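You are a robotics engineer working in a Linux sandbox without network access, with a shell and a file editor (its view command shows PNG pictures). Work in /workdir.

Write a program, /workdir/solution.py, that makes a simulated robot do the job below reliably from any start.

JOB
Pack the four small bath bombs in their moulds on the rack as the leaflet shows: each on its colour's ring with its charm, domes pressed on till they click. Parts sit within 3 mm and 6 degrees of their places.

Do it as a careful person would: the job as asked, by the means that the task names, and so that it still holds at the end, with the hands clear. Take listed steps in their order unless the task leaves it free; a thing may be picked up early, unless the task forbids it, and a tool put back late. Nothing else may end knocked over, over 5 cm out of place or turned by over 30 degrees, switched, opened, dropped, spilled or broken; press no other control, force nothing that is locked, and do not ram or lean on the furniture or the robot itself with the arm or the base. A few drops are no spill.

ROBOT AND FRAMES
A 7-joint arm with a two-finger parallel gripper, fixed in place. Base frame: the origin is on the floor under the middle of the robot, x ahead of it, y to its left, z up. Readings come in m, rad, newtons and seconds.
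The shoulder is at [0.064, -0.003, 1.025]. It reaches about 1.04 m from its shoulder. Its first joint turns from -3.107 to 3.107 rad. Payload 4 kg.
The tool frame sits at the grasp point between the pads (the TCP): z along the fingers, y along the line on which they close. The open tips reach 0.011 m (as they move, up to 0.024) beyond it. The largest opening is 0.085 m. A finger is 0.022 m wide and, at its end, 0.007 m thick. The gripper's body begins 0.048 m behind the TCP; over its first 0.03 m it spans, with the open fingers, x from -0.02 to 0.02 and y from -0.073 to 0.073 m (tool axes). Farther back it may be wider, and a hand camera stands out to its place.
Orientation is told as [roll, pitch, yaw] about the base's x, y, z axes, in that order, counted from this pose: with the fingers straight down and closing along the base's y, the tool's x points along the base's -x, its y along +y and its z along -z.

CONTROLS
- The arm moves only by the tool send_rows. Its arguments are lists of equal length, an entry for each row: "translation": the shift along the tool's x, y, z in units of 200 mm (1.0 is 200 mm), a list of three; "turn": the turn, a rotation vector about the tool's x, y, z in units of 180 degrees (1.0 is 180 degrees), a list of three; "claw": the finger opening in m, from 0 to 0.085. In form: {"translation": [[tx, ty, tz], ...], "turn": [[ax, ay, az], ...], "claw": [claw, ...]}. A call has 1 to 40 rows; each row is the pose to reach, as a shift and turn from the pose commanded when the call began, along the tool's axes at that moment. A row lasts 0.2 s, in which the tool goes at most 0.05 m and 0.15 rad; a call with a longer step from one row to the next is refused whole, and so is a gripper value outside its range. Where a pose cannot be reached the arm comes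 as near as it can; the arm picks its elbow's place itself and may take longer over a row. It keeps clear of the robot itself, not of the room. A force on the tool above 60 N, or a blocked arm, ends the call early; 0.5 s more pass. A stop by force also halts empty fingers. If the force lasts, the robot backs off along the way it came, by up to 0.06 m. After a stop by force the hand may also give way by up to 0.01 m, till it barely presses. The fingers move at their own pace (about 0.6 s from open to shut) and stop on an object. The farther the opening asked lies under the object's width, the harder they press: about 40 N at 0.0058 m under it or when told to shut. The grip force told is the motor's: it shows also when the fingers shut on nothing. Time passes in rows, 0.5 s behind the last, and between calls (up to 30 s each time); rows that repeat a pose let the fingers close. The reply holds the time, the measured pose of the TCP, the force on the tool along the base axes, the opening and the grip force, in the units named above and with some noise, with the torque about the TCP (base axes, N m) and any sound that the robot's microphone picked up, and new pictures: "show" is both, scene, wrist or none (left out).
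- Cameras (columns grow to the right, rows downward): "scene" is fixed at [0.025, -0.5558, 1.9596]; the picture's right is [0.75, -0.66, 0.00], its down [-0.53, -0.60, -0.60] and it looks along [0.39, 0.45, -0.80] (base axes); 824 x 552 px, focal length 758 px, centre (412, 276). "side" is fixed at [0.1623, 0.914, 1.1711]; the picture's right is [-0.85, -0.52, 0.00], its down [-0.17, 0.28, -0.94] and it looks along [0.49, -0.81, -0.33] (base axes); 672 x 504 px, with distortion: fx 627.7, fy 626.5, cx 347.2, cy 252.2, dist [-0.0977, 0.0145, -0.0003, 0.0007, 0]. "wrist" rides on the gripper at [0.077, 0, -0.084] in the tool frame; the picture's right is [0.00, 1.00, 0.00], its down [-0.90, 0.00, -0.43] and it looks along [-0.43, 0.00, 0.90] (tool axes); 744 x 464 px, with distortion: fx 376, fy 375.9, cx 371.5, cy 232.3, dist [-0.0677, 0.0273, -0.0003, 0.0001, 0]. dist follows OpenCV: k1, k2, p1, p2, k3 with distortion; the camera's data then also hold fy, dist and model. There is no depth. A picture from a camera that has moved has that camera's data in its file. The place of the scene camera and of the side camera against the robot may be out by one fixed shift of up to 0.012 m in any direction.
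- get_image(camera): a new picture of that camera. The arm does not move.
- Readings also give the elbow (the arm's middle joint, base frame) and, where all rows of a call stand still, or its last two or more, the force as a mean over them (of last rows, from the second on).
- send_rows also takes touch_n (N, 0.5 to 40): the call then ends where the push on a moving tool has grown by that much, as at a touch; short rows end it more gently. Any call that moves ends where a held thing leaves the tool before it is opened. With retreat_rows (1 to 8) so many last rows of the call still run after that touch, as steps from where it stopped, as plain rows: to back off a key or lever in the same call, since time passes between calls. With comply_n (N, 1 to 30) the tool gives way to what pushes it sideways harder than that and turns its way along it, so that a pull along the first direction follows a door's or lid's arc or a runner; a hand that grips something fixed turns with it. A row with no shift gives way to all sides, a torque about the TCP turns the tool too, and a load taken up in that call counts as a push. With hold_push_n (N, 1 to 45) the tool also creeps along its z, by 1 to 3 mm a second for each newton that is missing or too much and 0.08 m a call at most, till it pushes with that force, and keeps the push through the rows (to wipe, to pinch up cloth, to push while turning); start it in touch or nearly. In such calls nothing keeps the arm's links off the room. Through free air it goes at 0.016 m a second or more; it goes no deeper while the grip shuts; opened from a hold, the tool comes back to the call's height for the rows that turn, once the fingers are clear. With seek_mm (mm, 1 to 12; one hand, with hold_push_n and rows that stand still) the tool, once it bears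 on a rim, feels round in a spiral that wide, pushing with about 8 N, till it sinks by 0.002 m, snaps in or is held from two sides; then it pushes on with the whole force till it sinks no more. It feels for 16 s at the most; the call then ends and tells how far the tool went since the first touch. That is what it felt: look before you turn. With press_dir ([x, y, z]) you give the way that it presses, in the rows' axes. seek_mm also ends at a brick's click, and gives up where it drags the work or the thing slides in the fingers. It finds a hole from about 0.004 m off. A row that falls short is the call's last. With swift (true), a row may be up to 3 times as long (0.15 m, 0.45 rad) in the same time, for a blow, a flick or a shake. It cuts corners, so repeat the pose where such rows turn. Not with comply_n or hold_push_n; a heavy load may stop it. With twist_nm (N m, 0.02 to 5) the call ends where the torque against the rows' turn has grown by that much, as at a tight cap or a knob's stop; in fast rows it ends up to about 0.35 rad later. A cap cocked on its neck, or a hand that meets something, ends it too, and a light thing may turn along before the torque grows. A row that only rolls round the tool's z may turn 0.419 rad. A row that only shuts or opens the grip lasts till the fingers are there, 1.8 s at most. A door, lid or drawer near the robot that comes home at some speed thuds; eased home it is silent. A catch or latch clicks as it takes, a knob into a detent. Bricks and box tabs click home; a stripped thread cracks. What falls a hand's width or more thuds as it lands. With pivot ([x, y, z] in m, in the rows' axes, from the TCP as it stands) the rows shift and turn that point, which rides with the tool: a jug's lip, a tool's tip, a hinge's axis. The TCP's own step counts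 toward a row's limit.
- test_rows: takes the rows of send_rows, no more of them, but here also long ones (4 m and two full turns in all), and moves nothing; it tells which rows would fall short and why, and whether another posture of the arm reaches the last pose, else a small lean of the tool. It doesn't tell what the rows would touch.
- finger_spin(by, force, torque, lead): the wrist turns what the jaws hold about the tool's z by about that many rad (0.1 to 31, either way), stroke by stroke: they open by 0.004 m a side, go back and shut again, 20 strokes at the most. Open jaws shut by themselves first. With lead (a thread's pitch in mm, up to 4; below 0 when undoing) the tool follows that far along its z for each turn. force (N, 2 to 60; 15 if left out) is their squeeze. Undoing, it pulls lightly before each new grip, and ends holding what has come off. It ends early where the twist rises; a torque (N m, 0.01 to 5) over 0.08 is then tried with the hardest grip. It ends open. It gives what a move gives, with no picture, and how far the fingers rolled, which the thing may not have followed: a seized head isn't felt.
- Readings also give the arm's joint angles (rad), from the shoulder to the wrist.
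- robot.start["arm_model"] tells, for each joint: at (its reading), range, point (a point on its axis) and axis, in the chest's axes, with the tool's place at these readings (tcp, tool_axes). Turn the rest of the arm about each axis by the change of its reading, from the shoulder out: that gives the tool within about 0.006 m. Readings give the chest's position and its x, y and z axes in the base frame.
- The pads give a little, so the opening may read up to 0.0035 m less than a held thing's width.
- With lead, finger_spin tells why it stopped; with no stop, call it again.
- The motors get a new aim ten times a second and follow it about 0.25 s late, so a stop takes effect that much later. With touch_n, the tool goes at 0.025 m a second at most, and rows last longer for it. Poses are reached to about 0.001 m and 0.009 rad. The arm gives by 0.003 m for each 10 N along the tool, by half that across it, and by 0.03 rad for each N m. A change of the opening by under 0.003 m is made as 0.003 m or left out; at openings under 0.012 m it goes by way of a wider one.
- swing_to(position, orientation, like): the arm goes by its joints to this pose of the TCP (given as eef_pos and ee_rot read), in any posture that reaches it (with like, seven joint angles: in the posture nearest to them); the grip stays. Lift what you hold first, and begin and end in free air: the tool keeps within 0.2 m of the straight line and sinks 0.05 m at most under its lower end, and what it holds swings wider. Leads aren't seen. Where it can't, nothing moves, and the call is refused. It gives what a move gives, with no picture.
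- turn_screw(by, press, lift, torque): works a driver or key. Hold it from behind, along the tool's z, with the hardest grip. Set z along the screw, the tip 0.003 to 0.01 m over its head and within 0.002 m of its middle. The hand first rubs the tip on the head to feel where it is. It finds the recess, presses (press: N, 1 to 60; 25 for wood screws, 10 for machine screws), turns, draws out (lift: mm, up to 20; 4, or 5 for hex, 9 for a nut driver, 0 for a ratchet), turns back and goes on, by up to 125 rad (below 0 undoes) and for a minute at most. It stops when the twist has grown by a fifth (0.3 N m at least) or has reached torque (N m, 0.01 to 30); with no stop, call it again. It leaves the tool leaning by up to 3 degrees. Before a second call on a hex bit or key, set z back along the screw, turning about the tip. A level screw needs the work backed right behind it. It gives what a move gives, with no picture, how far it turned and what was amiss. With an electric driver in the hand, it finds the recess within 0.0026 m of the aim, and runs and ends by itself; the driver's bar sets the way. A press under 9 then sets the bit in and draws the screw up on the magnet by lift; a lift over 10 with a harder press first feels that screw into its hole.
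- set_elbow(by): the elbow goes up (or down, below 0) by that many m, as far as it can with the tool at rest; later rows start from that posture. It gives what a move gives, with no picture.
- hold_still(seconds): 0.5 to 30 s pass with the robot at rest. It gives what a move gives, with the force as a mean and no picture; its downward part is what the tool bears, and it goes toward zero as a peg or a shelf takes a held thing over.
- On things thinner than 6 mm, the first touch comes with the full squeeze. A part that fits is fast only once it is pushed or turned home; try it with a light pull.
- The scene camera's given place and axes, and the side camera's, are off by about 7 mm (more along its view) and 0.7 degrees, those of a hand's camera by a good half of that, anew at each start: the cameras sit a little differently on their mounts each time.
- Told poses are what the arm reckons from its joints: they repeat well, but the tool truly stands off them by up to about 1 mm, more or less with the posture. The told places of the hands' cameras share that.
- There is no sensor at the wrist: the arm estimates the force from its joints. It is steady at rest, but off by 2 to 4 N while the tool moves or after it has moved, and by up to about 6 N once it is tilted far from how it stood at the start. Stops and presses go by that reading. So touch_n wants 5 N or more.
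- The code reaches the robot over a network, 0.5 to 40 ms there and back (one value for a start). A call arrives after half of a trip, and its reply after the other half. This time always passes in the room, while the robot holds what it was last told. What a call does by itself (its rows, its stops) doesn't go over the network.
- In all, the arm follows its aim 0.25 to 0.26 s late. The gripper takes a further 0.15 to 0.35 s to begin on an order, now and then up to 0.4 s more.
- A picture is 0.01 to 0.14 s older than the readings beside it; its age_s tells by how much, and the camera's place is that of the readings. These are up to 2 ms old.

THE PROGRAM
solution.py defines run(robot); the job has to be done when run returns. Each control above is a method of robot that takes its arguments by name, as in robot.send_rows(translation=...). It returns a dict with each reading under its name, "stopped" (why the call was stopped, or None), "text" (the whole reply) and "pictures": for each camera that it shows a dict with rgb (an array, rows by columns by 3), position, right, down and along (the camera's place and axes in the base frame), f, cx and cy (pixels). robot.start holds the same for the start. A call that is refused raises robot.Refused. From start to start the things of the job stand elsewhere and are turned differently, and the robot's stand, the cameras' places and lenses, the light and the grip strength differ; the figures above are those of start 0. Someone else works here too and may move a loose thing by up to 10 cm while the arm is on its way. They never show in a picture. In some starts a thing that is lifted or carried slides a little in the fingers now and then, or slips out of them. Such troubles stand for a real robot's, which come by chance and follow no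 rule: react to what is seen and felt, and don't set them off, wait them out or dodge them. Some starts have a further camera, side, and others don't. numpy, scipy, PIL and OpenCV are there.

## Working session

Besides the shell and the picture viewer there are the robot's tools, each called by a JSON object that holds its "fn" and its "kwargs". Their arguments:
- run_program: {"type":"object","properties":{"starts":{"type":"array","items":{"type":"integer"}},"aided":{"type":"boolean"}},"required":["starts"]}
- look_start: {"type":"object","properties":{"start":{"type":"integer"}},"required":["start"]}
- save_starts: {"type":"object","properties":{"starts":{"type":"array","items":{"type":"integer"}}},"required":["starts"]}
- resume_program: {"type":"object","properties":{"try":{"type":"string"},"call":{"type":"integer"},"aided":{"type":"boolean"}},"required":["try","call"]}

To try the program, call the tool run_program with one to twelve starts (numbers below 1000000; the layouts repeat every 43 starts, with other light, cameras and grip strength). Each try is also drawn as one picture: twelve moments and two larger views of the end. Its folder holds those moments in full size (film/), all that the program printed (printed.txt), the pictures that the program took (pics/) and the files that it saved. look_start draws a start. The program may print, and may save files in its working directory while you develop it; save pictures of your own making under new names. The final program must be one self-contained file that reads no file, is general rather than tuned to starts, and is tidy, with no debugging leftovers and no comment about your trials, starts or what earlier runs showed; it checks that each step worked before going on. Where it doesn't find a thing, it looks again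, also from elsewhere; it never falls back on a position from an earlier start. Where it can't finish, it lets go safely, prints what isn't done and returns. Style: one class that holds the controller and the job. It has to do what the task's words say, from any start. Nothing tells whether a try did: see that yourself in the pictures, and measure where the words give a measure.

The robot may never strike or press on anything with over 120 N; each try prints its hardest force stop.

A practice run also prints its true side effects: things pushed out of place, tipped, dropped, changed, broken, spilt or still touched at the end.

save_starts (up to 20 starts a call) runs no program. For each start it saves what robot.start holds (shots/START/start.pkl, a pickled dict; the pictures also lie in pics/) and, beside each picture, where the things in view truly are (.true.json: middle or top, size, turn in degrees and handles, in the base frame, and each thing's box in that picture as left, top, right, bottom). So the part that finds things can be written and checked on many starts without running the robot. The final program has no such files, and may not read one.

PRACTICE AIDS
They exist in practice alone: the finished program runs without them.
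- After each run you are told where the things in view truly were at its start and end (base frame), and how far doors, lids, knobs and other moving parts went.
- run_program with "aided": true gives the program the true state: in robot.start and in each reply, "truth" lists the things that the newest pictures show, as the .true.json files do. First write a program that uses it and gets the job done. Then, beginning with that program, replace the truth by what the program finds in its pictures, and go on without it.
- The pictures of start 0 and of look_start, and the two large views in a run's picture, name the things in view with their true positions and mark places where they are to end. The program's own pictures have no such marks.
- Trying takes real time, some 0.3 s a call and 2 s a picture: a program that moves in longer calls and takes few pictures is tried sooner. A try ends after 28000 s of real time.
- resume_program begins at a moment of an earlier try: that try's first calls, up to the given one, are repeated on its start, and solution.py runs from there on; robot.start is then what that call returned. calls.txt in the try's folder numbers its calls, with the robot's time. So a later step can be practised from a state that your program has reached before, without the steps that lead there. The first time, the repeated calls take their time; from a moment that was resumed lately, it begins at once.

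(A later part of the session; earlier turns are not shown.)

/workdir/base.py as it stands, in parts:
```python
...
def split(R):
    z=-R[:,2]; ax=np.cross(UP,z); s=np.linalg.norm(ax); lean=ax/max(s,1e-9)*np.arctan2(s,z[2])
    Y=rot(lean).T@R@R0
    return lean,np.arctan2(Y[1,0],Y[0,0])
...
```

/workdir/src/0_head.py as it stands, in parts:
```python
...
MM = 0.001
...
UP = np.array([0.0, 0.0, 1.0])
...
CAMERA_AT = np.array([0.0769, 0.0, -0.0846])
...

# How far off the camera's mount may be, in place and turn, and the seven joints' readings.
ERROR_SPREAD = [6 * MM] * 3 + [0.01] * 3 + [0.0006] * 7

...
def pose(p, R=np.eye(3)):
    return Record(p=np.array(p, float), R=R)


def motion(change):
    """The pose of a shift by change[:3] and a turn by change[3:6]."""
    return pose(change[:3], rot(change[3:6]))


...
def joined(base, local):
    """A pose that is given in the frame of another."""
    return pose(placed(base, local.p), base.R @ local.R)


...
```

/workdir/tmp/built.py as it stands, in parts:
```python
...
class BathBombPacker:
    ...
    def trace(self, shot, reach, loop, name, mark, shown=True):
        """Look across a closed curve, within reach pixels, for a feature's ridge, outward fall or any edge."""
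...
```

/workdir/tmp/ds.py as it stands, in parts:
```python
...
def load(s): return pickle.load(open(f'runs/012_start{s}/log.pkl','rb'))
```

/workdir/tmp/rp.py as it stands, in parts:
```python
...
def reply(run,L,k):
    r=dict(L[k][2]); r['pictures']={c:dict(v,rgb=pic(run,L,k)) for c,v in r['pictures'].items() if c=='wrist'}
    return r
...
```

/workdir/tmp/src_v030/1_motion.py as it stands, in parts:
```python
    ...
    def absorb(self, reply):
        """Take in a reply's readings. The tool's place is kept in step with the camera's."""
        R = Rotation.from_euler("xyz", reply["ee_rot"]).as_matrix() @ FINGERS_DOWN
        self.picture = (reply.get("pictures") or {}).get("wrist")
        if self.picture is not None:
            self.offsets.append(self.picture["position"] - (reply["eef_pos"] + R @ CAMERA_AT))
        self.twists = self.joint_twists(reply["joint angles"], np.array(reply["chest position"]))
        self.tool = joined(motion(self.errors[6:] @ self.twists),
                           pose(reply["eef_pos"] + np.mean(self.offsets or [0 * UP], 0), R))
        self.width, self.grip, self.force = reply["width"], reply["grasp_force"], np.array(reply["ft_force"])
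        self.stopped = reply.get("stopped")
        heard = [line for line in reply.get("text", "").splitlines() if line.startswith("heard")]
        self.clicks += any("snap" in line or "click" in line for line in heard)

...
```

View /workdir/runs/033_start140/film.png

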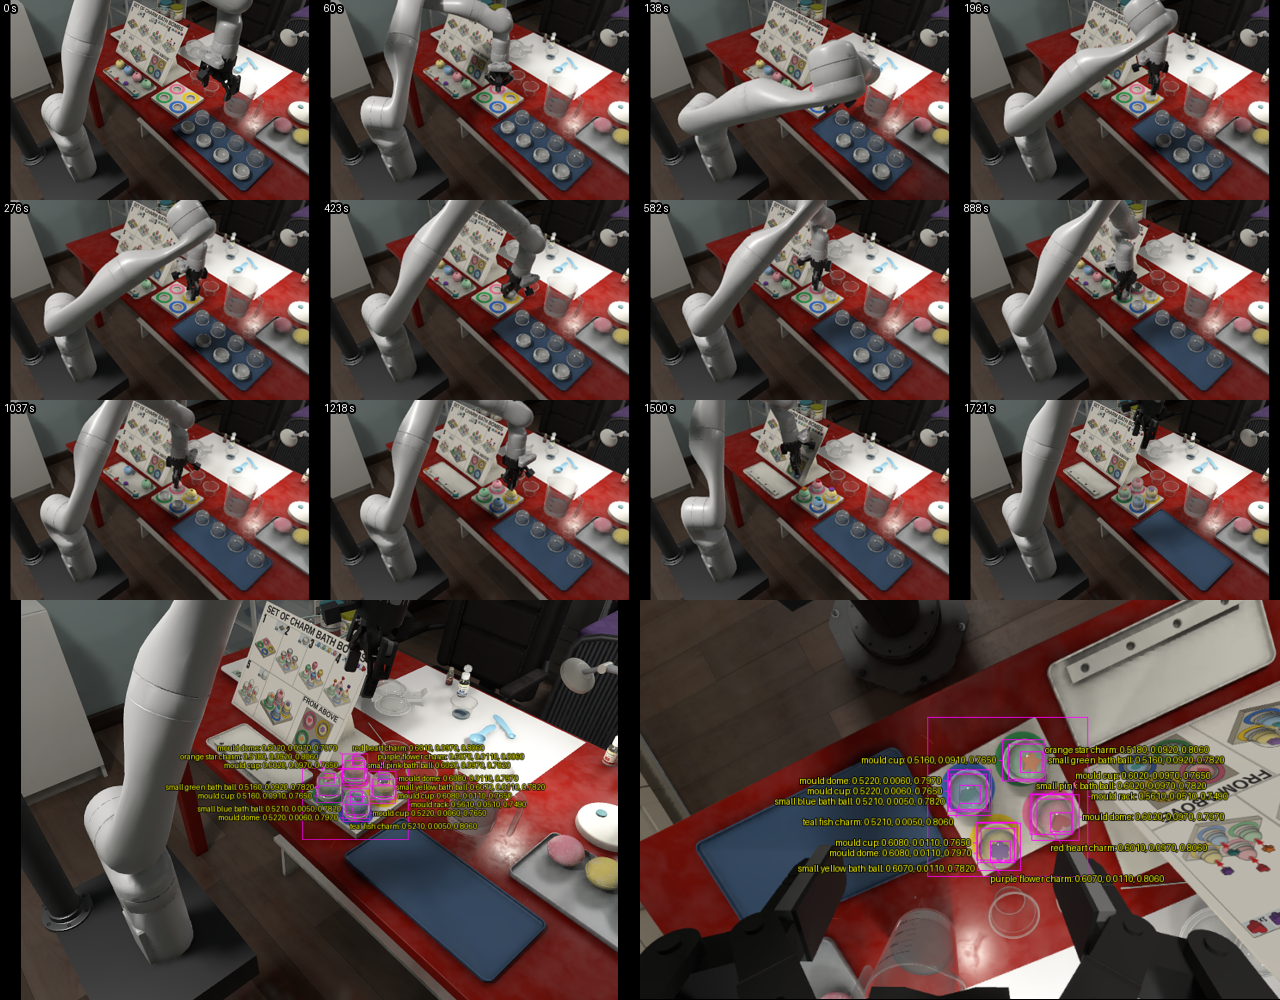

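```bash
cd /workdir && python - <<'EOF'
import pickle,numpy as np,glob,re
log=pickle.load(open('runs/033_start140/log.pkl','rb'))
for k in range(21,27):
    n,kw,r=log[k]; print(k,len(kw.get('claw',[])),kw.get('claw',[0])[-1],kw.get('touch_n'),r['time'],r['eef_pos'],r['ee_rot'],r['width'],r['grasp_force'],r['ft_force'],r['stopped'])
print(log[25][2]['text'])
F=[]
for d in sorted(glob.glob('runs/0[23]*')):
    try: L=open(d+'/trace.txt').read().splitlines()
    except: continue
    a=[l for l in L if ' feel ' in l][:1]; b=[l for l in L if re.search(r'\d rack \[',l)]
    if a and b: F.append((a[0].split()[3],re.search(r'table ([\d.]+)',b[0])[1],a[0].split()[-1].strip(']'),d[5:]))
print(' '.join(f'{f[0]}/{f[1]}/{f[2]}' for f in F))
EOF
```

```text
21 1 0.085 None 54.0 [0.4976, 0.1221, 0.8543] [-0.002, 0.0, 1.047] 0.0851 0.1 [0.1, 0.3, 0.4] None
22 8 0.0 None 59.8 [0.5612, 0.0509, 0.8171] [-0.002, 0.001, 0.789] 0.0 20.3 [0.1, -0.6, 0.4] None
23 1 0.0 None 60.5 [0.5612, 0.0509, 0.8172] [-0.002, 0.001, 0.789] 0.0 20.1 [0.2, -0.5, 0.4] None
24 3 0.0 7.0 62.1 [0.5604, 0.0512, 0.7974] [-0.002, 0.001, 0.789] 0.0 19.9 [0.8, 1.6, 0.9] None
25 13 0.0 7.0 65.1 [0.5606, 0.0508, 0.7812] [-0.002, 0.001, 0.789] 0.0 20.1 [0.6, 0.1, 1.1] stopped in row 12: the force on the tool changed by as much as was asked; the commanded pose now lies on the row's line, as far along as the tool got
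26 3 0.0 None 67.8 [0.5602, 0.0513, 0.811] [-0.002, 0.001, 0.791] 0.0 20.0 [0.8, 1.5, 0.8] None
time: 65.1
eef_pos: [0.5606, 0.0508, 0.7812]
ee_rot: [-0.002, 0.001, 0.789]
ft_force: [0.6, 0.1, 1.1]
moment: [-0.1, -0.03, 0.01]
width: 0.0
grasp_force: 20.1
joint angles: [0.712, 1.052, 1.122, 1.665, -1.04, 1.134, -1.639]
elbow: [0.345, 0.2339, 1.228]
joints allow a turn about the tool's z of: [1.571, -6.283]
chest position: [-0.0001, -0.0, 1.0249]
chest axes: [[1.0, 0.0, 0.0], [0.0, 1.0, 0.0], [0.0, 0.0, 1.0]]
stopped in row 12: the force on the tool changed by as much as was asked; the commanded pose now lies on the row's line, as far along as the tool got
-0.5/740.1/2.1 -1.0/739.6/-1.2 0.3/739.2/2.9 -1.7/739.7/0.8 -1.3/740.1/ -0.8/739.5/0.5 -1.6/738.8/0.3 -1.0/739.7/1.5 -1.0/739.4/1.1 -0.2/739.5/-0.5 -0.8/739.9/0.7 -0.6/739.4/-0.9 0.1/739.7/0.1 -1.3/739.2/0.6 0.6/739.1/2.6 -0.5/739.4/-0.3 -0.8/739.3/ -0.9/739.5/1.5 -0.8/739.9/0.8 -0.8/739.2/0.2 -3.0/739.1/2.1 -1.9/739.4/ -1.3/739.0/2.4 -0.6/739.6/0.4 -0.4/739.4/0.2 -0.7/739.6/1.2 -0.4/739.8/ -0.2/739.3/0.7 -0.4/739.6/1.4 -0.2/739.3/0.7 -0.8/739.3/ -0.9/739.5/ -0.4/739.7/0.9 -0.7/739.6/3.5 -1.3/739.0/0.9 -1.1/739.2/0.4 -0.9/738.8/-0.3 0.0/739.7/ -6.0/734.6/1.1 -0.2/739.7/1.1 -0.5/739.4/0.9 -0.6/739.4/
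```

```bash
cd /workdir && python - <<'EOF'
import pickle,numpy as np,glob,re
from scipy.spatial.transform import Rotation
CA=np.array([0.0769,0,-0.0846]); FD=np.diag([-1.,1,-1])
def offs(log):
    o=[]
    for k,(n,kw,r) in enumerate(log):
        p=(r.get('pictures') or {}).get('wrist')
        if p is not None:
            R=Rotation.from_euler('xyz',r['ee_rot']).as_matrix()@FD
            o.append((k,(np.array(p['position'])-r['eef_pos']-R@CA)*1e3,R))
    return o
log=pickle.load(open('runs/033_start140/log.pkl','rb'))
o=offs(log)
for k,e,R in o[:13]: print(k,e.round(1),(e@R).round(1),np.round(log[k][2]['joint angles'],2))
print('all',np.mean([e for _,e,_ in o],0).round(2),np.std([e for _,e,_ in o],0).round(2))
for d in sorted(glob.glob('runs/02[5-9]*')+glob.glob('runs/03*')):
    try: log=pickle.load(open(d+'/log.pkl','rb')); L=open(d+'/trace.txt').read()
    except: continue
    o=offs(log); E=np.array([e for _,e,_ in o]); m=re.findall(r'mount \d+ [\d.]+ (\[.*?\])',L)
    if m and (abs(E.mean(0)).max()>1.2 or abs(np.array(eval(m[-1]))[:3]).max()>6): print(d[5:],E.mean(0).round(1),E.std(0).round(1),eval(m[-2])[:3],eval(m[-1])[:3])
EOF
```

```text
0 [ 2.  -1.3 -4.8] [-2.  -1.3  4.7] [ 0.06  0.51  0.72  1.49 -0.34  1.28 -2.44]
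5 [ 1.3 -1.4 -4.9] [-2.2 -0.9  4.7] [-0.05  0.52 -0.06  0.97 -0.    1.73  2.79]
7 [ 0.8 -0.9 -4.8] [-2.7 -0.6  4.1] [-0.32  0.64  0.    1.4  -0.39  1.27  2.6 ]
9 [ 0.8 -2.6 -4.7] [-2.6 -0.6  4.7] [ 0.28  0.74  0.17  1.43 -0.13  0.99  2.02]
11 [-1.3 -3.  -4.6] [-3.2  0.3  4.7] [ 0.16  0.83  0.44  1.03 -0.33  1.34  1.27]
13 [-1.9 -2.8 -4.5] [-3.3  0.7  4.5] [ 0.58  0.6   0.52  1.78 -0.38  0.86  0.9 ]
15 [-1.   0.3 -4.9] [-1.9  0.8  4.6] [ 0.48  0.46  0.88  1.94 -0.62  0.79  0.21]
17 [-1.7  0.4 -4.6] [-1.5  0.9  4.6] [ 0.56  0.87  0.87  1.44 -0.69  1.16 -0.38]
19 [ 1.4  1.4 -4.3] [-1.3 -0.1  4.5] [ 1.05  0.49  1.34  2.27 -0.87  0.73 -0.96]
21 [ 1.   1.  -4.5] [-1.4 -0.4  4.5] [ 0.98  0.86  1.21  1.79 -0.88  1.15 -1.57]
23 [ 1.4  0.4 -4.6] [-1.3 -0.7  4.6] [ 0.73  1.    1.18  1.64 -0.99  1.2  -1.67]
28 [ 0.8 -1.1 -5.3] [-2.  -0.6  5.1] [ 0.14  1.03  1.39  0.99 -0.7   1.73 -2.02]
30 [ 2.8 -1.  -4.1] [-1.7 -1.1  4.6] [ 0.36  0.65  1.46  1.92 -0.87  1.1  -1.47]
all [ 0.1  -1.09 -4.83] [1.01 1.52 0.32]
025_start117 [-0.  -0.6 -0. ] [0.2 0.2 0.1] [1.1, 0.6, 7.8] [1.1, 0.4, 8.2]
025_start119 [ 0.6 -0.6 -0.4] [0.2 0.2 0.2] [-0.5, -4.9, -9.4] [-0.4, -4.9, -9.6]
025_start123 [0.7 0.2 0. ] [0.2 0.2 0.1] [-3.4, 2.6, 10.0] [-3.3, 2.3, 11.6]
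025_start127 [-0.6  0.5 -0. ] [0.2 0.2 0.2] [0.4, -1.4, -8.0] [0.4, -1.5, -7.9]
026_start101 [ 0.9 -0.3  0. ] [0.2 0.2 0.2] [-2.4, -0.3, 6.3] [-2.4, -0.9, 6.9]
026_start112 [-0.6  0.7 -0. ] [0.1 0.2 0.2] [2.0, 2.6, 7.8] [2.0, 2.0, 8.7]
026_start119 [ 0.6 -0.6 -0.4] [0.2 0.2 0.2] [-0.7, -3.4, -7.9] [-0.6, -3.1, -8.3]
026_start99 [-0.7  0.3  0. ] [0.2 0.1 0.1] [-1.2, -1.6, -10.1] [-1.2, -2.0, -9.6]
027_start101 [ 0.9 -0.3  0. ] [0.2 0.2 0.2] [-2.3, -0.3, 6.3] [-2.3, -1.0, 7.0]
027_start112 [-0.7  0.7  0. ] [0.2 0.2 0.2] [2.0, 2.7, 8.1] [2.1, 2.3, 8.7]
027_start119 [ 0.6 -0.6 -0.4] [0.2 0.2 0.2] [1.5, -2.8, -11.4] [1.3, -4.5, -8.7]
028_start117 [ 0.  -0.6 -0. ] [0.2 0.2 0.2] [1.4, 1.1, 7.6] [1.4, 1.1, 7.7]
028_start119 [ 0.7 -0.6 -0.4] [0.2 0.2 0.2] [-0.0, -4.4, -9.1] [0.0, -4.6, -8.7]
028_start123 [ 0.7  0.1 -0. ] [0.1 0.2 0.1] [-3.2, 2.3, 11.6] [-3.1, 2.3, 11.7]
029_start48 [ 0.7 -0.4  0. ] [0.2 0.2 0.1] [1.2, 3.5, -6.3] [1.2, 3.5, -6.1]
029_start83 [-0.4  0.6 -0. ] [0.2 0.2 0.1] [-4.8, 1.1, 12.0] [-4.8, 0.5, 13.1]
033_start140 [ 0.1 -1.1 -4.8] [1.  1.5 0.3] [4.7, 2.7, -15.3] [4.5, 0.5, -10.5]
033_start152 [-0.1 -0.9 -0. ] [0.2 0.2 0.2] [-0.5, -3.3, 11.3] [-0.5, -3.3, 11.4]
```

```bash
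cd /workdir && cat > tmp/camat.py <<'EOF'
import pickle,numpy as np,glob,re,os
from scipy.spatial.transform import Rotation
CA=np.array([0.0769,0,-0.0846]); FD=np.diag([-1.,1,-1]); AX=np.array([[0.0, -0.903, -0.43], [1.0, 0.0, 0.0], [0.0, -0.43, 0.903]])
rows=[]
for s in sorted(map(int,os.listdir('shots'))):
    r=pickle.load(open(f'shots/{s}/start.pkl','rb')); p=r['pictures']['wrist']
    R=Rotation.from_euler('xyz',r['ee_rot']).as_matrix()@FD
    c=((np.array(p['position'])-r['eef_pos'])@R-CA)*1e3
    A=R.T@np.array([p['right'],p['down'],p['along']]).T
    a=np.degrees(Rotation.from_matrix(AX.T@A).as_rotvec())
    rows.append((s,c,a,p['f'],p['rgb'].shape,np.round(p.get('dist',[0,0])[:2],3),r['chest position']))
    if abs(c).max()>1.3 or abs(a).max()>.3: print(s,c.round(1),a.round(1),p['f'],p['rgb'].shape,rows[-1][5])
print(len(rows),'f',min(r[3] for r in rows),max(r[3] for r in rows),{r[4] for r in rows}); C=np.array([r[6] for r in rows]); print('chest',C.min(0),C.max(0))
K=np.array([r[5] for r in rows]); print(K.min(0),K.max(0))
EOF
python -m tmp.camat; grep -n "offsets\|CAMERA_AT\|CAMERA_AXES" src/*.py | cut -c1-170
```

```text
4 [-1.4 -0.2 -0.4] [ 0.  -0.1 -0. ] 376.0 (464, 744, 3) [-0.068  0.027]
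34 [ 1.6 -1.   0.4] [-0.1 -0.  -0.1] 376.0 (464, 744, 3) [-0.068  0.027]
48 f 376.0 376.0 {(464, 744, 3)}
chest [-2.0000e-04 -3.0000e-04  1.0246e+00] [2.000e-04 3.000e-04 1.025e+00]
[-0.068  0.027] [-0.068  0.027]
src/0_head.py:21:CAMERA_AT = np.array([0.0769, 0.0, -0.0846])
src/0_head.py:22:CAMERA_AXES = np.array([[0.0, -0.903, -0.43], [1.0, 0.0, 0.0], [0.0, -0.43, 0.903]])
src/1_motion.py:7:        self.parts, self.keep_outs, self.snags, self.models, self.offsets = [], [], [], {}, []
src/1_motion.py:19:            self.offsets.append(self.picture["position"] - (reply["eef_pos"] + R @ CAMERA_AT))
src/1_motion.py:22:                           pose(reply["eef_pos"] + np.mean(self.offsets or [0 * UP], 0), R))
src/2_vision.py:93:        offsets = np.arange(-reach - 3, reach + 3.1, 0.5)
src/2_vision.py:94:        across = pixels[:, None] + offsets[:, None] * normal[:, None]
src/2_vision.py:102:        offsets = offsets[6:-6]
src/2_vision.py:103:        best = offsets[(answer * (1 - 0.5 * (offsets / reach) ** 2)).argmax(1)]
src/2_vision.py:104:        answer = answer * (abs(offsets - best[:, None]) <= 2.5)
src/2_vision.py:107:        shift = weight @ offsets / weight.sum(1)
src/3_parts.py:200:        normals, offsets = [0.1 * UP], [0.1 * near[2]]
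src/3_parts.py:207:                    offsets.append(normals[-1] @ view.shot.eye.p)
src/3_parts.py:212:        wanted = offsets - ((normals @ turns).astype(np.float32) @ corners).max(2)
src/4_plan.py:16:        places = eyes - turns @ CAMERA_AT
src/4_plan.py:17:        local = (target + circle(1.0, count=8) * [*extent, 0] - eyes[:, None]) @ turns @ CAMERA_AXES
src/4_plan.py:211:        offsets, turns, middle = grasps.p @ target.R.T, target.R @ grasps.R, target.p + UP * target.lift
src/4_plan.py:213:        places, spun = middle + offsets @ np.swapaxes(spins, 1, 2), spins[:, None] @ turns
src/4_plan.py:215:        bounds = costs + self.room_cost(middle + offsets, turns, grasps.width, RELEASE, beneath)
```

{"fn": "save_starts", "kwargs": {"starts": [1000,1001,1002,1003,1004,1005,1006,1007,1008,1009,1010,1011,1012,1013,1014,1015,1016,1017,1018,140]}}

```text
shots/1000: start.pkl, pics/000_scene.true.json, pics/000_wrist.true.json, pics/000_side.true.json
shots/1001: start.pkl, pics/000_scene.true.json, pics/000_wrist.true.json, pics/000_side.true.json
shots/1002: start.pkl, pics/000_scene.true.json, pics/000_wrist.true.json, pics/000_side.true.json
shots/1003: start.pkl, pics/000_scene.true.json, pics/000_wrist.true.json, pics/000_side.true.json
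shots/1004: start.pkl, pics/000_scene.true.json, pics/000_wrist.true.json, pics/000_side.true.json
shots/1005: start.pkl, pics/000_scene.true.json, pics/000_wrist.true.json, pics/000_side.true.json
shots/1006: start.pkl, pics/000_scene.true.json, pics/000_wrist.true.json, pics/000_side.true.json
shots/1007: start.pkl, pics/000_scene.true.json, pics/000_wrist.true.json, pics/000_side.true.json
shots/1008: start.pkl, pics/000_scene.true.json, pics/000_wrist.true.json, pics/000_side.true.json
shots/1009: start.pkl, pics/000_scene.true.json, pics/000_wrist.true.json, pics/000_side.true.json
shots/1010: start.pkl, pics/000_scene.true.json, pics/000_wrist.true.json, pics/000_side.true.json
shots/1011: start.pkl, pics/000_scene.true.json, pics/000_wrist.true.json, pics/000_side.true.json
shots/1012: start.pkl, pics/000_scene.true.json, pics/000_wrist.true.json, pics/000_side.true.json
shots/1013: start.pkl, pics/000_scene.true.json, pics/000_wrist.true.json, pics/000_side.true.json
shots/1014: start.pkl, pics/000_scene.true.json, pics/000_wrist.true.json, pics/000_side.true.json
shots/1015: start.pkl, pics/000_scene.true.json, pics/000_wrist.true.json, pics/000_side.true.json
shots/1016: start.pkl, pics/000_scene.true.json, pics/000_wrist.true.json, pics/000_side.true.json
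shots/1017: start.pkl, pics/000_scene.true.json, pics/000_wrist.true.json, pics/000_side.true.json
shots/1018: start.pkl, pics/000_scene.true.json, pics/000_wrist.true.json, pics/000_side.true.json
shots/140: start.pkl, pics/000_scene.true.json, pics/000_wrist.true.json, pics/000_side.true.json
```

```bash
cd /workdir && python -m tmp.camat; python - <<'EOF'
import json,glob,numpy as np,pickle
for s in (0,140):
    r=pickle.load(open(f'/workdir/shots/{s}/start.pkl','rb')); p=r['pictures']['wrist']
    print(s,{k:v for k,v in p.items() if k!='rgb'}, r['eef_pos'],r['ee_rot'],r['width'],r['arm_model']['tcp'],r['joint angles'])
    print(r['arm_model']['point'][-1], list(r.keys()))
EOF
```

```text
4 [-1.4 -0.2 -0.4] [ 0.  -0.1 -0. ] 376.0 (464, 744, 3) [-0.068  0.027]
34 [ 1.6 -1.   0.4] [-0.1 -0.  -0.1] 376.0 (464, 744, 3) [-0.068  0.027]
140 [-2.  -1.3  4.7] [-0.1  0.1 -0. ] 376.0 (464, 744, 3) [-0.068  0.027]
68 f 376.0 376.0 {(464, 744, 3)}
chest [-2.0000e-04 -3.0000e-04  1.0245e+00] [2.000e-04 3.000e-04 1.025e+00]
[-0.068  0.027] [-0.068  0.027]
0 {'position': array([0.2289, 0.3429, 1.1544]), 'right': array([-5.0e-04,  1.0e+00,  1.4e-03]), 'down': array([ 9.027e-01, -2.000e-04,  4.301e-01]), 'along': array([ 0.4301,  0.0014, -0.9027]), 'f': 376.0, 'cx': 371.5, 'cy': 232.3, 'fy': 375.9, 'dist': array([-0.0677,  0.0273, -0.0003,  0.0001,  0.    ]), 'model': 'radial', 'age_s': 0.035} [0.3058, 0.3437, 1.0698] [0.0, 0.0, 0.0] 0.0851 [0.3056, 0.3437, 0.045] [0.925, 0.271, -0.03, 1.463, 0.009, 1.408, 2.185]
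[0.3056, 0.3438, 0.187] ['stopped', 'text', 'time', 'eef_pos', 'ee_rot', 'ft_force', 'moment', 'width', 'grasp_force', 'joint angles', 'elbow', 'chest position', 'chest axes', 'pictures', 'arm_model']
140 {'position': array([ 0.426 , -0.1849,  1.0679]), 'right': array([-7.0e-04,  1.0e+00,  1.3e-03]), 'down': array([9.030e-01, 1.000e-04, 4.296e-01]), 'along': array([ 0.4296,  0.0016, -0.903 ]), 'f': 376.0, 'cx': 371.5, 'cy': 232.3, 'fy': 375.9, 'dist': array([-0.0677,  0.0273, -0.0003,  0.0001,  0.    ]), 'model': 'radial', 'age_s': 0.124} [0.5007, -0.1836, 0.9879] [0.0, 0.002, 0.0] 0.0851 [0.5007, -0.1835, -0.0369] [0.058, 0.506, 0.721, 1.489, -0.34, 1.278, -2.442]
[0.5009, -0.1836, 0.1051] ['stopped', 'text', 'time', 'eef_pos', 'ee_rot', 'ft_force', 'moment', 'width', 'grasp_force', 'joint angles', 'elbow', 'chest position', 'chest axes', 'pictures', 'arm_model']
```

```bash
cd /workdir && python - <<'EOF'
from tmp.ed import sub
sub('src/0_head.py','''# How far off the camera's mount may be, in place and turn, and the seven joints' readings.
''','''# How far the tool's told place (base frame) and the camera's told mount (tool frame) may vary, and their noise.
OFFSET_SPREAD, READING_NOISE = np.array([0.7, 0.7, 0.2, 5, 5, 5]) * MM, 0.2 * MM

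# How far off the camera's mount may truly be, in place and turn, and the seven joints' readings.
''')
sub('src/1_motion.py','''        self.parts, self.keep_outs, self.snags, self.models, self.offsets = [], [], [], {}, []
''','''        self.parts, self.keep_outs, self.snags, self.models = [], [], [], {}
        self.offset_equations = np.c_[np.diag(READING_NOISE / OFFSET_SPREAD), np.zeros(6)]
''')
sub('src/1_motion.py','''            self.offsets.append(self.picture["position"] - (reply["eef_pos"] + R @ CAMERA_AT))
''','''            apart = self.picture["position"] - (reply["eef_pos"] + R @ CAMERA_AT)
            self.offset_equations = np.vstack([self.offset_equations, np.c_[np.eye(3), R, apart]])
        offset = np.linalg.lstsq(self.offset_equations[:, :6], self.offset_equations[:, 6], rcond=None)[0][:3]
''')
sub('src/1_motion.py','''        self.tool = joined(motion(self.errors[6:] @ self.twists),
                           pose(reply["eef_pos"] + np.mean(self.offsets or [0 * UP], 0), R))
''','''        self.tool = joined(motion(self.errors[6:] @ self.twists), pose(reply["eef_pos"] + offset, R))
''')
EOF
python - <<'EOF'
import pickle,numpy as np,glob
from scipy.spatial.transform import Rotation
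CA=np.array([0.0769,0,-0.0846]); FD=np.diag([-1.,1,-1])
for d in ['033_start140','027_start119','026_start101','029_start83','033_start152','033_start171']:
    log=pickle.load(open(f'/workdir/runs/{d}/log.pkl','rb')); A=np.c_[np.diag(.2/np.array([.7,.7,.2,5,5,5])),np.zeros(6)]; o=[];n=0
    for k,(_,kw,r) in enumerate(log):
        p=(r.get('pictures') or {}).get('wrist')
        if p is None: continue
        R=Rotation.from_euler('xyz',r['ee_rot']).as_matrix()@FD; n+=1
        A=np.vstack([A,np.c_[np.eye(3),R,(p['position']-(r['eef_pos']+R@CA))*1e3]])
        if n in (11,40,110): o.append(np.linalg.lstsq(A[:,:6],A[:,6],rcond=None)[0].round(1).tolist())
    print(d,*o)
EOF
cd /workdir
python -m tmp.mk dbg && python -m tmp.smoke 029_start53 60 | tail -3; rm -f trace.txt log.pkl; grep -n "misplacement fish\|REVIEW charm" -A3 runs/033_start161/trace.txt | cut -c1-170 | tail -24
```

```text
033_start140 [-0.2, -1.0, 0.1, -2.2, -0.0, 4.7] [-0.2, -0.9, -0.0, -2.2, -0.0, 4.6] [-0.2, -0.9, -0.1, -2.3, -0.0, 4.5]
027_start119 [0.5, -0.5, 0.2, -0.3, 0.0, 0.6] [0.6, -0.6, 0.1, -0.2, 0.0, 0.5] [0.6, -0.6, 0.0, -0.2, -0.0, 0.4]
026_start101 [0.9, -0.3, -0.0, -0.1, 0.0, -0.0] [0.9, -0.3, 0.1, -0.1, 0.0, 0.1] [0.9, -0.3, 0.1, -0.1, -0.0, 0.1]
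029_start83 [-0.5, 0.6, 0.1, -0.1, -0.0, 0.1] [-0.4, 0.6, 0.1, -0.0, -0.0, 0.1] [-0.4, 0.6, 0.0, -0.0, 0.0, 0.1]
033_start152 [-0.1, -0.9, -0.1, 0.0, 0.1, -0.1] [-0.1, -0.9, -0.1, -0.0, 0.0, -0.1] [-0.1, -0.9, 0.1, -0.1, 0.0, 0.1]
033_start171 [-0.9, 0.3, -0.1, -0.1, 0.0, 0.0] [-0.9, 0.3, -0.1, -0.0, -0.0, -0.1] [-0.9, 0.3, -0.0, -0.0, -0.0, -0.0]
1831 lines

packed 1 calls 61 pics 24 time 140.6

196:259   564   misplacement fish 0.65 [-0.1,-1.9,-0.5] 3.5
197-259   564 BRING charm green
198-263   572 stock [585.8,260.5,739.4] tray [585.7,259.5,749.4]
199-263   572       star [532.6,392.4,753.2] t36.2 y7 | err [0.6,-1.6,0.2] t36 y-2
--
212:283   616 REVIEW charm
213-287   624   misplacement heart 0.3 [0.2,-0.2,0.8] 2.5
214-287   624   misplacement flower 0.92 [-0.6,0.4,0.6] 8.2
215-291   631   inspect True 2 flower [689.9,-49.3,805.5] t0.7 y150 | err [0.9,-1.3,-0.5] t0 y-150 misfit=0.31 support=0.99 lead=1.00 sure=1.00 n2
--
218:291   631   misplacement fish 0.82 [-0.1,-1.6,-0.2] 4.9
219-295   637   inspect True 2 fish [603.6,-52.4,805.2] t1.8 y-86 | err [0.6,-1.4,-0.8] t0 y-86 misfit=0.27 support=1.00 lead=1.00 sure=1.00 n2
220:295   637   misplacement fish 0.64 [-0.0,-1.9,-0.3] 3.5
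221-295   637 BRING dome yellow
222-299   645   inspect True 2 dome [681.3,-157.5,768.3] t0.3 | err [1.3,-0.5,-0.7] t0 support=0.97 agreement=0.97 sure=1.00 n0
223-299   645   plan cost 1.2 w 58.0 spare 14.0 lean 15->15 seated True lift 0.0 cpu 0.3
```

{"fn": "save_starts", "kwargs": {"starts": [1019,1020,1021,1022,1023,1024,1025,1026,1027,1028,1029,1030,1031,1032,1033,1034,1035,1036,1037,1038]}}

```text
shots/1019: start.pkl, pics/000_scene.true.json, pics/000_wrist.true.json, pics/000_side.true.json
shots/1020: start.pkl, pics/000_scene.true.json, pics/000_wrist.true.json, pics/000_side.true.json
shots/1021: start.pkl, pics/000_scene.true.json, pics/000_wrist.true.json, pics/000_side.true.json
shots/1022: start.pkl, pics/000_scene.true.json, pics/000_wrist.true.json, pics/000_side.true.json
shots/1023: start.pkl, pics/000_scene.true.json, pics/000_wrist.true.json, pics/000_side.true.json
shots/1024: start.pkl, pics/000_scene.true.json, pics/000_wrist.true.json, pics/000_side.true.json
shots/1025: start.pkl, pics/000_scene.true.json, pics/000_wrist.true.json, pics/000_side.true.json
shots/1026: start.pkl, pics/000_scene.true.json, pics/000_wrist.true.json, pics/000_side.true.json
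shots/1027: start.pkl, pics/000_scene.true.json, pics/000_wrist.true.json, pics/000_side.true.json
shots/1028: start.pkl, pics/000_scene.true.json, pics/000_wrist.true.json, pics/000_side.true.json
shots/1029: start.pkl, pics/000_scene.true.json, pics/000_wrist.true.json, pics/000_side.true.json
shots/1030: start.pkl, pics/000_scene.true.json, pics/000_wrist.true.json, pics/000_side.true.json
shots/1031: start.pkl, pics/000_scene.true.json, pics/000_wrist.true.json, pics/000_side.true.json
shots/1032: start.pkl, pics/000_scene.true.json, pics/000_wrist.true.json, pics/000_side.true.json
shots/1033: start.pkl, pics/000_scene.true.json, pics/000_wrist.true.json, pics/000_side.true.json
shots/1034: start.pkl, pics/000_scene.true.json, pics/000_wrist.true.json, pics/000_side.true.json
shots/1035: start.pkl, pics/000_scene.true.json, pics/000_wrist.true.json, pics/000_side.true.json
shots/1036: start.pkl, pics/000_scene.true.json, pics/000_wrist.true.json, pics/000_side.true.json
shots/1037: start.pkl, pics/000_scene.true.json, pics/000_wrist.true.json, pics/000_side.true.json
shots/1038: start.pkl, pics/000_scene.true.json, pics/000_wrist.true.json, pics/000_side.true.json
```

{"fn": "save_starts", "kwargs": {"starts": [1039,1040,1041,1042,1043,1044,1045,1046,1047,1048,1049,1050,1051,1052,1053,1054,1055,1056,1057,1058]}}

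```text
shots/1039: start.pkl, pics/000_scene.true.json, pics/000_wrist.true.json, pics/000_side.true.json
shots/1040: start.pkl, pics/000_scene.true.json, pics/000_wrist.true.json, pics/000_side.true.json
shots/1041: start.pkl, pics/000_scene.true.json, pics/000_wrist.true.json, pics/000_side.true.json
shots/1042: start.pkl, pics/000_scene.true.json, pics/000_wrist.true.json, pics/000_side.true.json
shots/1043: start.pkl, pics/000_scene.true.json, pics/000_wrist.true.json, pics/000_side.true.json
shots/1044: start.pkl, pics/000_scene.true.json, pics/000_wrist.true.json, pics/000_side.true.json
shots/1045: start.pkl, pics/000_scene.true.json, pics/000_wrist.true.json, pics/000_side.true.json
shots/1046: start.pkl, pics/000_scene.true.json, pics/000_wrist.true.json, pics/000_side.true.json
shots/1047: start.pkl, pics/000_scene.true.json, pics/000_wrist.true.json, pics/000_side.true.json
shots/1048: start.pkl, pics/000_scene.true.json, pics/000_wrist.true.json, pics/000_side.true.json
shots/1049: start.pkl, pics/000_scene.true.json, pics/000_wrist.true.json, pics/000_side.true.json
shots/1050: start.pkl, pics/000_scene.true.json, pics/000_wrist.true.json, pics/000_side.true.json
shots/1051: start.pkl, pics/000_scene.true.json, pics/000_wrist.true.json, pics/000_side.true.json
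shots/1052: start.pkl, pics/000_scene.true.json, pics/000_wrist.true.json, pics/000_side.true.json
shots/1053: start.pkl, pics/000_scene.true.json, pics/000_wrist.true.json, pics/000_side.true.json
shots/1054: start.pkl, pics/000_scene.true.json, pics/000_wrist.true.json, pics/000_side.true.json
shots/1055: start.pkl, pics/000_scene.true.json, pics/000_wrist.true.json, pics/000_side.true.json
shots/1056: start.pkl, pics/000_scene.true.json, pics/000_wrist.true.json, pics/000_side.true.json
shots/1057: start.pkl, pics/000_scene.true.json, pics/000_wrist.true.json, pics/000_side.true.json
shots/1058: start.pkl, pics/000_scene.true.json, pics/000_wrist.true.json, pics/000_side.true.json
```

{"fn": "save_starts", "kwargs": {"starts": [1059,1060,1061,1062,1063,1064,1065,1066,1067,1068,1069,1070,1071,1072,1073,1074,1075,1076,1077,1078]}}

```text
shots/1059: start.pkl, pics/000_scene.true.json, pics/000_wrist.true.json, pics/000_side.true.json
shots/1060: start.pkl, pics/000_scene.true.json, pics/000_wrist.true.json, pics/000_side.true.json
shots/1061: start.pkl, pics/000_scene.true.json, pics/000_wrist.true.json, pics/000_side.true.json
shots/1062: start.pkl, pics/000_scene.true.json, pics/000_wrist.true.json, pics/000_side.true.json
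shots/1063: start.pkl, pics/000_scene.true.json, pics/000_wrist.true.json, pics/000_side.true.json
shots/1064: start.pkl, pics/000_scene.true.json, pics/000_wrist.true.json, pics/000_side.true.json
shots/1065: start.pkl, pics/000_scene.true.json, pics/000_wrist.true.json, pics/000_side.true.json
shots/1066: start.pkl, pics/000_scene.true.json, pics/000_wrist.true.json, pics/000_side.true.json
shots/1067: start.pkl, pics/000_scene.true.json, pics/000_wrist.true.json, pics/000_side.true.json
shots/1068: start.pkl, pics/000_scene.true.json, pics/000_wrist.true.json, pics/000_side.true.json
shots/1069: start.pkl, pics/000_scene.true.json, pics/000_wrist.true.json, pics/000_side.true.json
shots/1070: start.pkl, pics/000_scene.true.json, pics/000_wrist.true.json, pics/000_side.true.json
shots/1071: start.pkl, pics/000_scene.true.json, pics/000_wrist.true.json, pics/000_side.true.json
shots/1072: start.pkl, pics/000_scene.true.json, pics/000_wrist.true.json, pics/000_side.true.json
shots/1073: start.pkl, pics/000_scene.true.json, pics/000_wrist.true.json, pics/000_side.true.json
shots/1074: start.pkl, pics/000_scene.true.json, pics/000_wrist.true.json, pics/000_side.true.json
shots/1075: start.pkl, pics/000_scene.true.json, pics/000_wrist.true.json, pics/000_side.true.json
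shots/1076: start.pkl, pics/000_scene.true.json, pics/000_wrist.true.json, pics/000_side.true.json
shots/1077: start.pkl, pics/000_scene.true.json, pics/000_wrist.true.json, pics/000_side.true.json
shots/1078: start.pkl, pics/000_scene.true.json, pics/000_wrist.true.json, pics/000_side.true.json
```

{"fn": "save_starts", "kwargs": {"starts": [1079,1080,1081,1082,1083,1084,1085,1086,1087,1088,1089,1090,1091,1092,1093,1094,1095,1096,1097,1098]}}

```text
shots/1079: start.pkl, pics/000_scene.true.json, pics/000_wrist.true.json, pics/000_side.true.json
shots/1080: start.pkl, pics/000_scene.true.json, pics/000_wrist.true.json, pics/000_side.true.json
shots/1081: start.pkl, pics/000_scene.true.json, pics/000_wrist.true.json, pics/000_side.true.json
shots/1082: start.pkl, pics/000_scene.true.json, pics/000_wrist.true.json, pics/000_side.true.json
shots/1083: start.pkl, pics/000_scene.true.json, pics/000_wrist.true.json, pics/000_side.true.json
shots/1084: start.pkl, pics/000_scene.true.json, pics/000_wrist.true.json, pics/000_side.true.json
shots/1085: start.pkl, pics/000_scene.true.json, pics/000_wrist.true.json, pics/000_side.true.json
shots/1086: start.pkl, pics/000_scene.true.json, pics/000_wrist.true.json, pics/000_side.true.json
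shots/1087: start.pkl, pics/000_scene.true.json, pics/000_wrist.true.json, pics/000_side.true.json
shots/1088: start.pkl, pics/000_scene.true.json, pics/000_wrist.true.json, pics/000_side.true.json
shots/1089: start.pkl, pics/000_scene.true.json, pics/000_wrist.true.json, pics/000_side.true.json
shots/1090: start.pkl, pics/000_scene.true.json, pics/000_wrist.true.json, pics/000_side.true.json
shots/1091: start.pkl, pics/000_scene.true.json, pics/000_wrist.true.json, pics/000_side.true.json
shots/1092: start.pkl, pics/000_scene.true.json, pics/000_wrist.true.json, pics/000_side.true.json
shots/1093: start.pkl, pics/000_scene.true.json, pics/000_wrist.true.json, pics/000_side.true.json
shots/1094: start.pkl, pics/000_scene.true.json, pics/000_wrist.true.json, pics/000_side.true.json
shots/1095: start.pkl, pics/000_scene.true.json, pics/000_wrist.true.json, pics/000_side.true.json
shots/1096: start.pkl, pics/000_scene.true.json, pics/000_wrist.true.json, pics/000_side.true.json
shots/1097: start.pkl, pics/000_scene.true.json, pics/000_wrist.true.json, pics/000_side.true.json
shots/1098: start.pkl, pics/000_scene.true.json, pics/000_wrist.true.json, pics/000_side.true.json
```

{"fn": "save_starts", "kwargs": {"starts": [1099,1100,1101,1102,1103,1104,1105,1106,1107,1108,1109,1110,1111,1112,1113,1114,1115,1116,1117,1118]}}

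```text
shots/1099: start.pkl, pics/000_scene.true.json, pics/000_wrist.true.json, pics/000_side.true.json
shots/1100: start.pkl, pics/000_scene.true.json, pics/000_wrist.true.json, pics/000_side.true.json
shots/1101: start.pkl, pics/000_scene.true.json, pics/000_wrist.true.json, pics/000_side.true.json
shots/1102: start.pkl, pics/000_scene.true.json, pics/000_wrist.true.json, pics/000_side.true.json
shots/1103: start.pkl, pics/000_scene.true.json, pics/000_wrist.true.json, pics/000_side.true.json
shots/1104: start.pkl, pics/000_scene.true.json, pics/000_wrist.true.json, pics/000_side.true.json
shots/1105: start.pkl, pics/000_scene.true.json, pics/000_wrist.true.json, pics/000_side.true.json
shots/1106: start.pkl, pics/000_scene.true.json, pics/000_wrist.true.json, pics/000_side.true.json
shots/1107: start.pkl, pics/000_scene.true.json, pics/000_wrist.true.json, pics/000_side.true.json
shots/1108: start.pkl, pics/000_scene.true.json, pics/000_wrist.true.json, pics/000_side.true.json
shots/1109: start.pkl, pics/000_scene.true.json, pics/000_wrist.true.json, pics/000_side.true.json
shots/1110: start.pkl, pics/000_scene.true.json, pics/000_wrist.true.json, pics/000_side.true.json
shots/1111: start.pkl, pics/000_scene.true.json, pics/000_wrist.true.json, pics/000_side.true.json
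shots/1112: start.pkl, pics/000_scene.true.json, pics/000_wrist.true.json, pics/000_side.true.json
shots/1113: start.pkl, pics/000_scene.true.json, pics/000_wrist.true.json, pics/000_side.true.json
shots/1114: start.pkl, pics/000_scene.true.json, pics/000_wrist.true.json, pics/000_side.true.json
shots/1115: start.pkl, pics/000_scene.true.json, pics/000_wrist.true.json, pics/000_side.true.json
shots/1116: start.pkl, pics/000_scene.true.json, pics/000_wrist.true.json, pics/000_side.true.json
shots/1117: start.pkl, pics/000_scene.true.json, pics/000_wrist.true.json, pics/000_side.true.json
shots/1118: start.pkl, pics/000_scene.true.json, pics/000_wrist.true.json, pics/000_side.true.json
```

```bash
cd /workdir && python -m tmp.camat; cat > tmp/scr.py <<'EOF'
import pickle,os,numpy as np,cv2
rows=[];im={}
for s in sorted(map(int,os.listdir('shots'))):
    if s<1000: continue
    r=pickle.load(open(f'shots/{s}/start.pkl','rb')); a=r['pictures']['wrist']['rgb'].astype(np.float32); im[s]=a
    g=a.mean(2); lo=a.min(2); w=a[(lo>np.percentile(lo,93))&(a.max(2)<250)]
    w=np.median(w,0) if len(w)>50 else np.array([255.,255,255])
    noise=np.median(abs(g-cv2.medianBlur(g,3))[g>30])+np.mean(np.clip(abs(g-cv2.medianBlur(g,3)),0,6))
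    fine=np.percentile(abs(cv2.Laplacian(cv2.GaussianBlur(g,(0,0),.8),-1)),99.5)/np.percentile(abs(cv2.Laplacian(cv2.GaussianBlur(g,(0,0),2.5),-1)),99.5)
    fing=a[400:460,np.r_[150:230,520:600]].reshape(-1,3); fing=np.median(fing,0)
    rows.append((s,w.mean(),np.log(w[0]/w[2]),np.log(w[1]**2/w[0]/w[2]),noise,fine,(a.max(2)>253).mean(),g.mean(),r['width'],r['eef_pos'][2],abs(r['joint angles'][2])))
R=np.array(rows); pick=[]
for j,n in enumerate(['white','r/b','green','noise','sharp','clip','mean','width','z','q3'],1):
    o=R[np.argsort(R[:,j])]; print(n,'lo',[(int(x[0]),round(x[j],2)) for x in o[:3].tolist()],'med %.2f'%np.median(R[:,j]),'hi',[(int(x[0]),round(x[j],2)) for x in o[-3:].tolist()])
    if j<8: pick+=[int(o[0,0]),int(o[-1,0])]
pick=list(dict.fromkeys(pick))[:12]; T=[]
for s in pick:
    t=cv2.resize(im[s],(372,232),interpolation=cv2.INTER_AREA).astype(np.uint8); cv2.putText(t,f'{s} L{s%43}',(4,18),0,.6,(255,255,0),2); T.append(t)
T+=[T[0]*0]*(-len(T)%3); cv2.imwrite('tmp/a.png',np.vstack([np.hstack(T[k:k+3]) for k in range(0,len(T),3)])[...,::-1])
EOF
python -m tmp.scr
```

```text
4 [-1.4 -0.2 -0.4] [ 0.  -0.1 -0. ] 376.0 (464, 744, 3) [-0.068  0.027]
34 [ 1.6 -1.   0.4] [-0.1 -0.  -0.1] 376.0 (464, 744, 3) [-0.068  0.027]
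140 [-2.  -1.3  4.7] [-0.1  0.1 -0. ] 376.0 (464, 744, 3) [-0.068  0.027]
1063 [-2.8  0.5  4.3] [ 0.   0.1 -0. ] 376.0 (464, 744, 3) [-0.068  0.027]
168 f 376.0 376.0 {(464, 744, 3)}
chest [-3.0000e-04 -3.0000e-04  1.0245e+00] [3.000e-04 3.000e-04 1.025e+00]
[-0.068  0.027] [-0.068  0.027]
white lo [(1100, 129.67), (1038, 138.33), (1114, 138.33)] med 184.00 hi [(1080, 234.33), (1014, 238.67), (1054, 242.67)]
r/b lo [(1012, -0.05), (1087, -0.04), (1105, -0.03)] med 0.09 hi [(1042, 0.21), (1007, 0.21), (1049, 0.3)]
green lo [(1105, -0.1), (1029, -0.07), (1036, -0.04)] med 0.03 hi [(1082, 0.1), (1091, 0.1), (1084, 0.11)]
noise lo [(1114, 0.76), (1084, 0.79), (1052, 0.79)] med 1.50 hi [(1079, 2.44), (1046, 2.5), (1072, 2.51)]
sharp lo [(1041, 3.3), (1028, 3.76), (1109, 3.8)] med 5.17 hi [(1027, 7.48), (1079, 7.75), (1046, 7.75)]
clip lo [(1000, 0.0), (1001, 0.0), (1003, 0.0)] med 0.00 hi [(1054, 0.04), (1080, 0.05), (1081, 0.05)]
mean lo [(1100, 51.36), (1115, 52.02), (1038, 54.36)] med 73.85 hi [(1025, 108.21), (1054, 108.62), (1079, 109.08)]
width lo [(1036, 0.09), (1080, 0.09), (1012, 0.09)] med 0.09 hi [(1105, 0.09), (1115, 0.09), (1118, 0.09)]
z lo [(1053, 0.98), (1087, 0.98), (1107, 0.98)] med 1.05 hi [(1104, 1.09), (1022, 1.09), (1044, 1.09)]
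q3 lo [(1026, 0.01), (1084, 0.01), (1062, 0.01)] med 0.60 hi [(1011, 1.54), (1063, 1.61), (1070, 1.69)]
```

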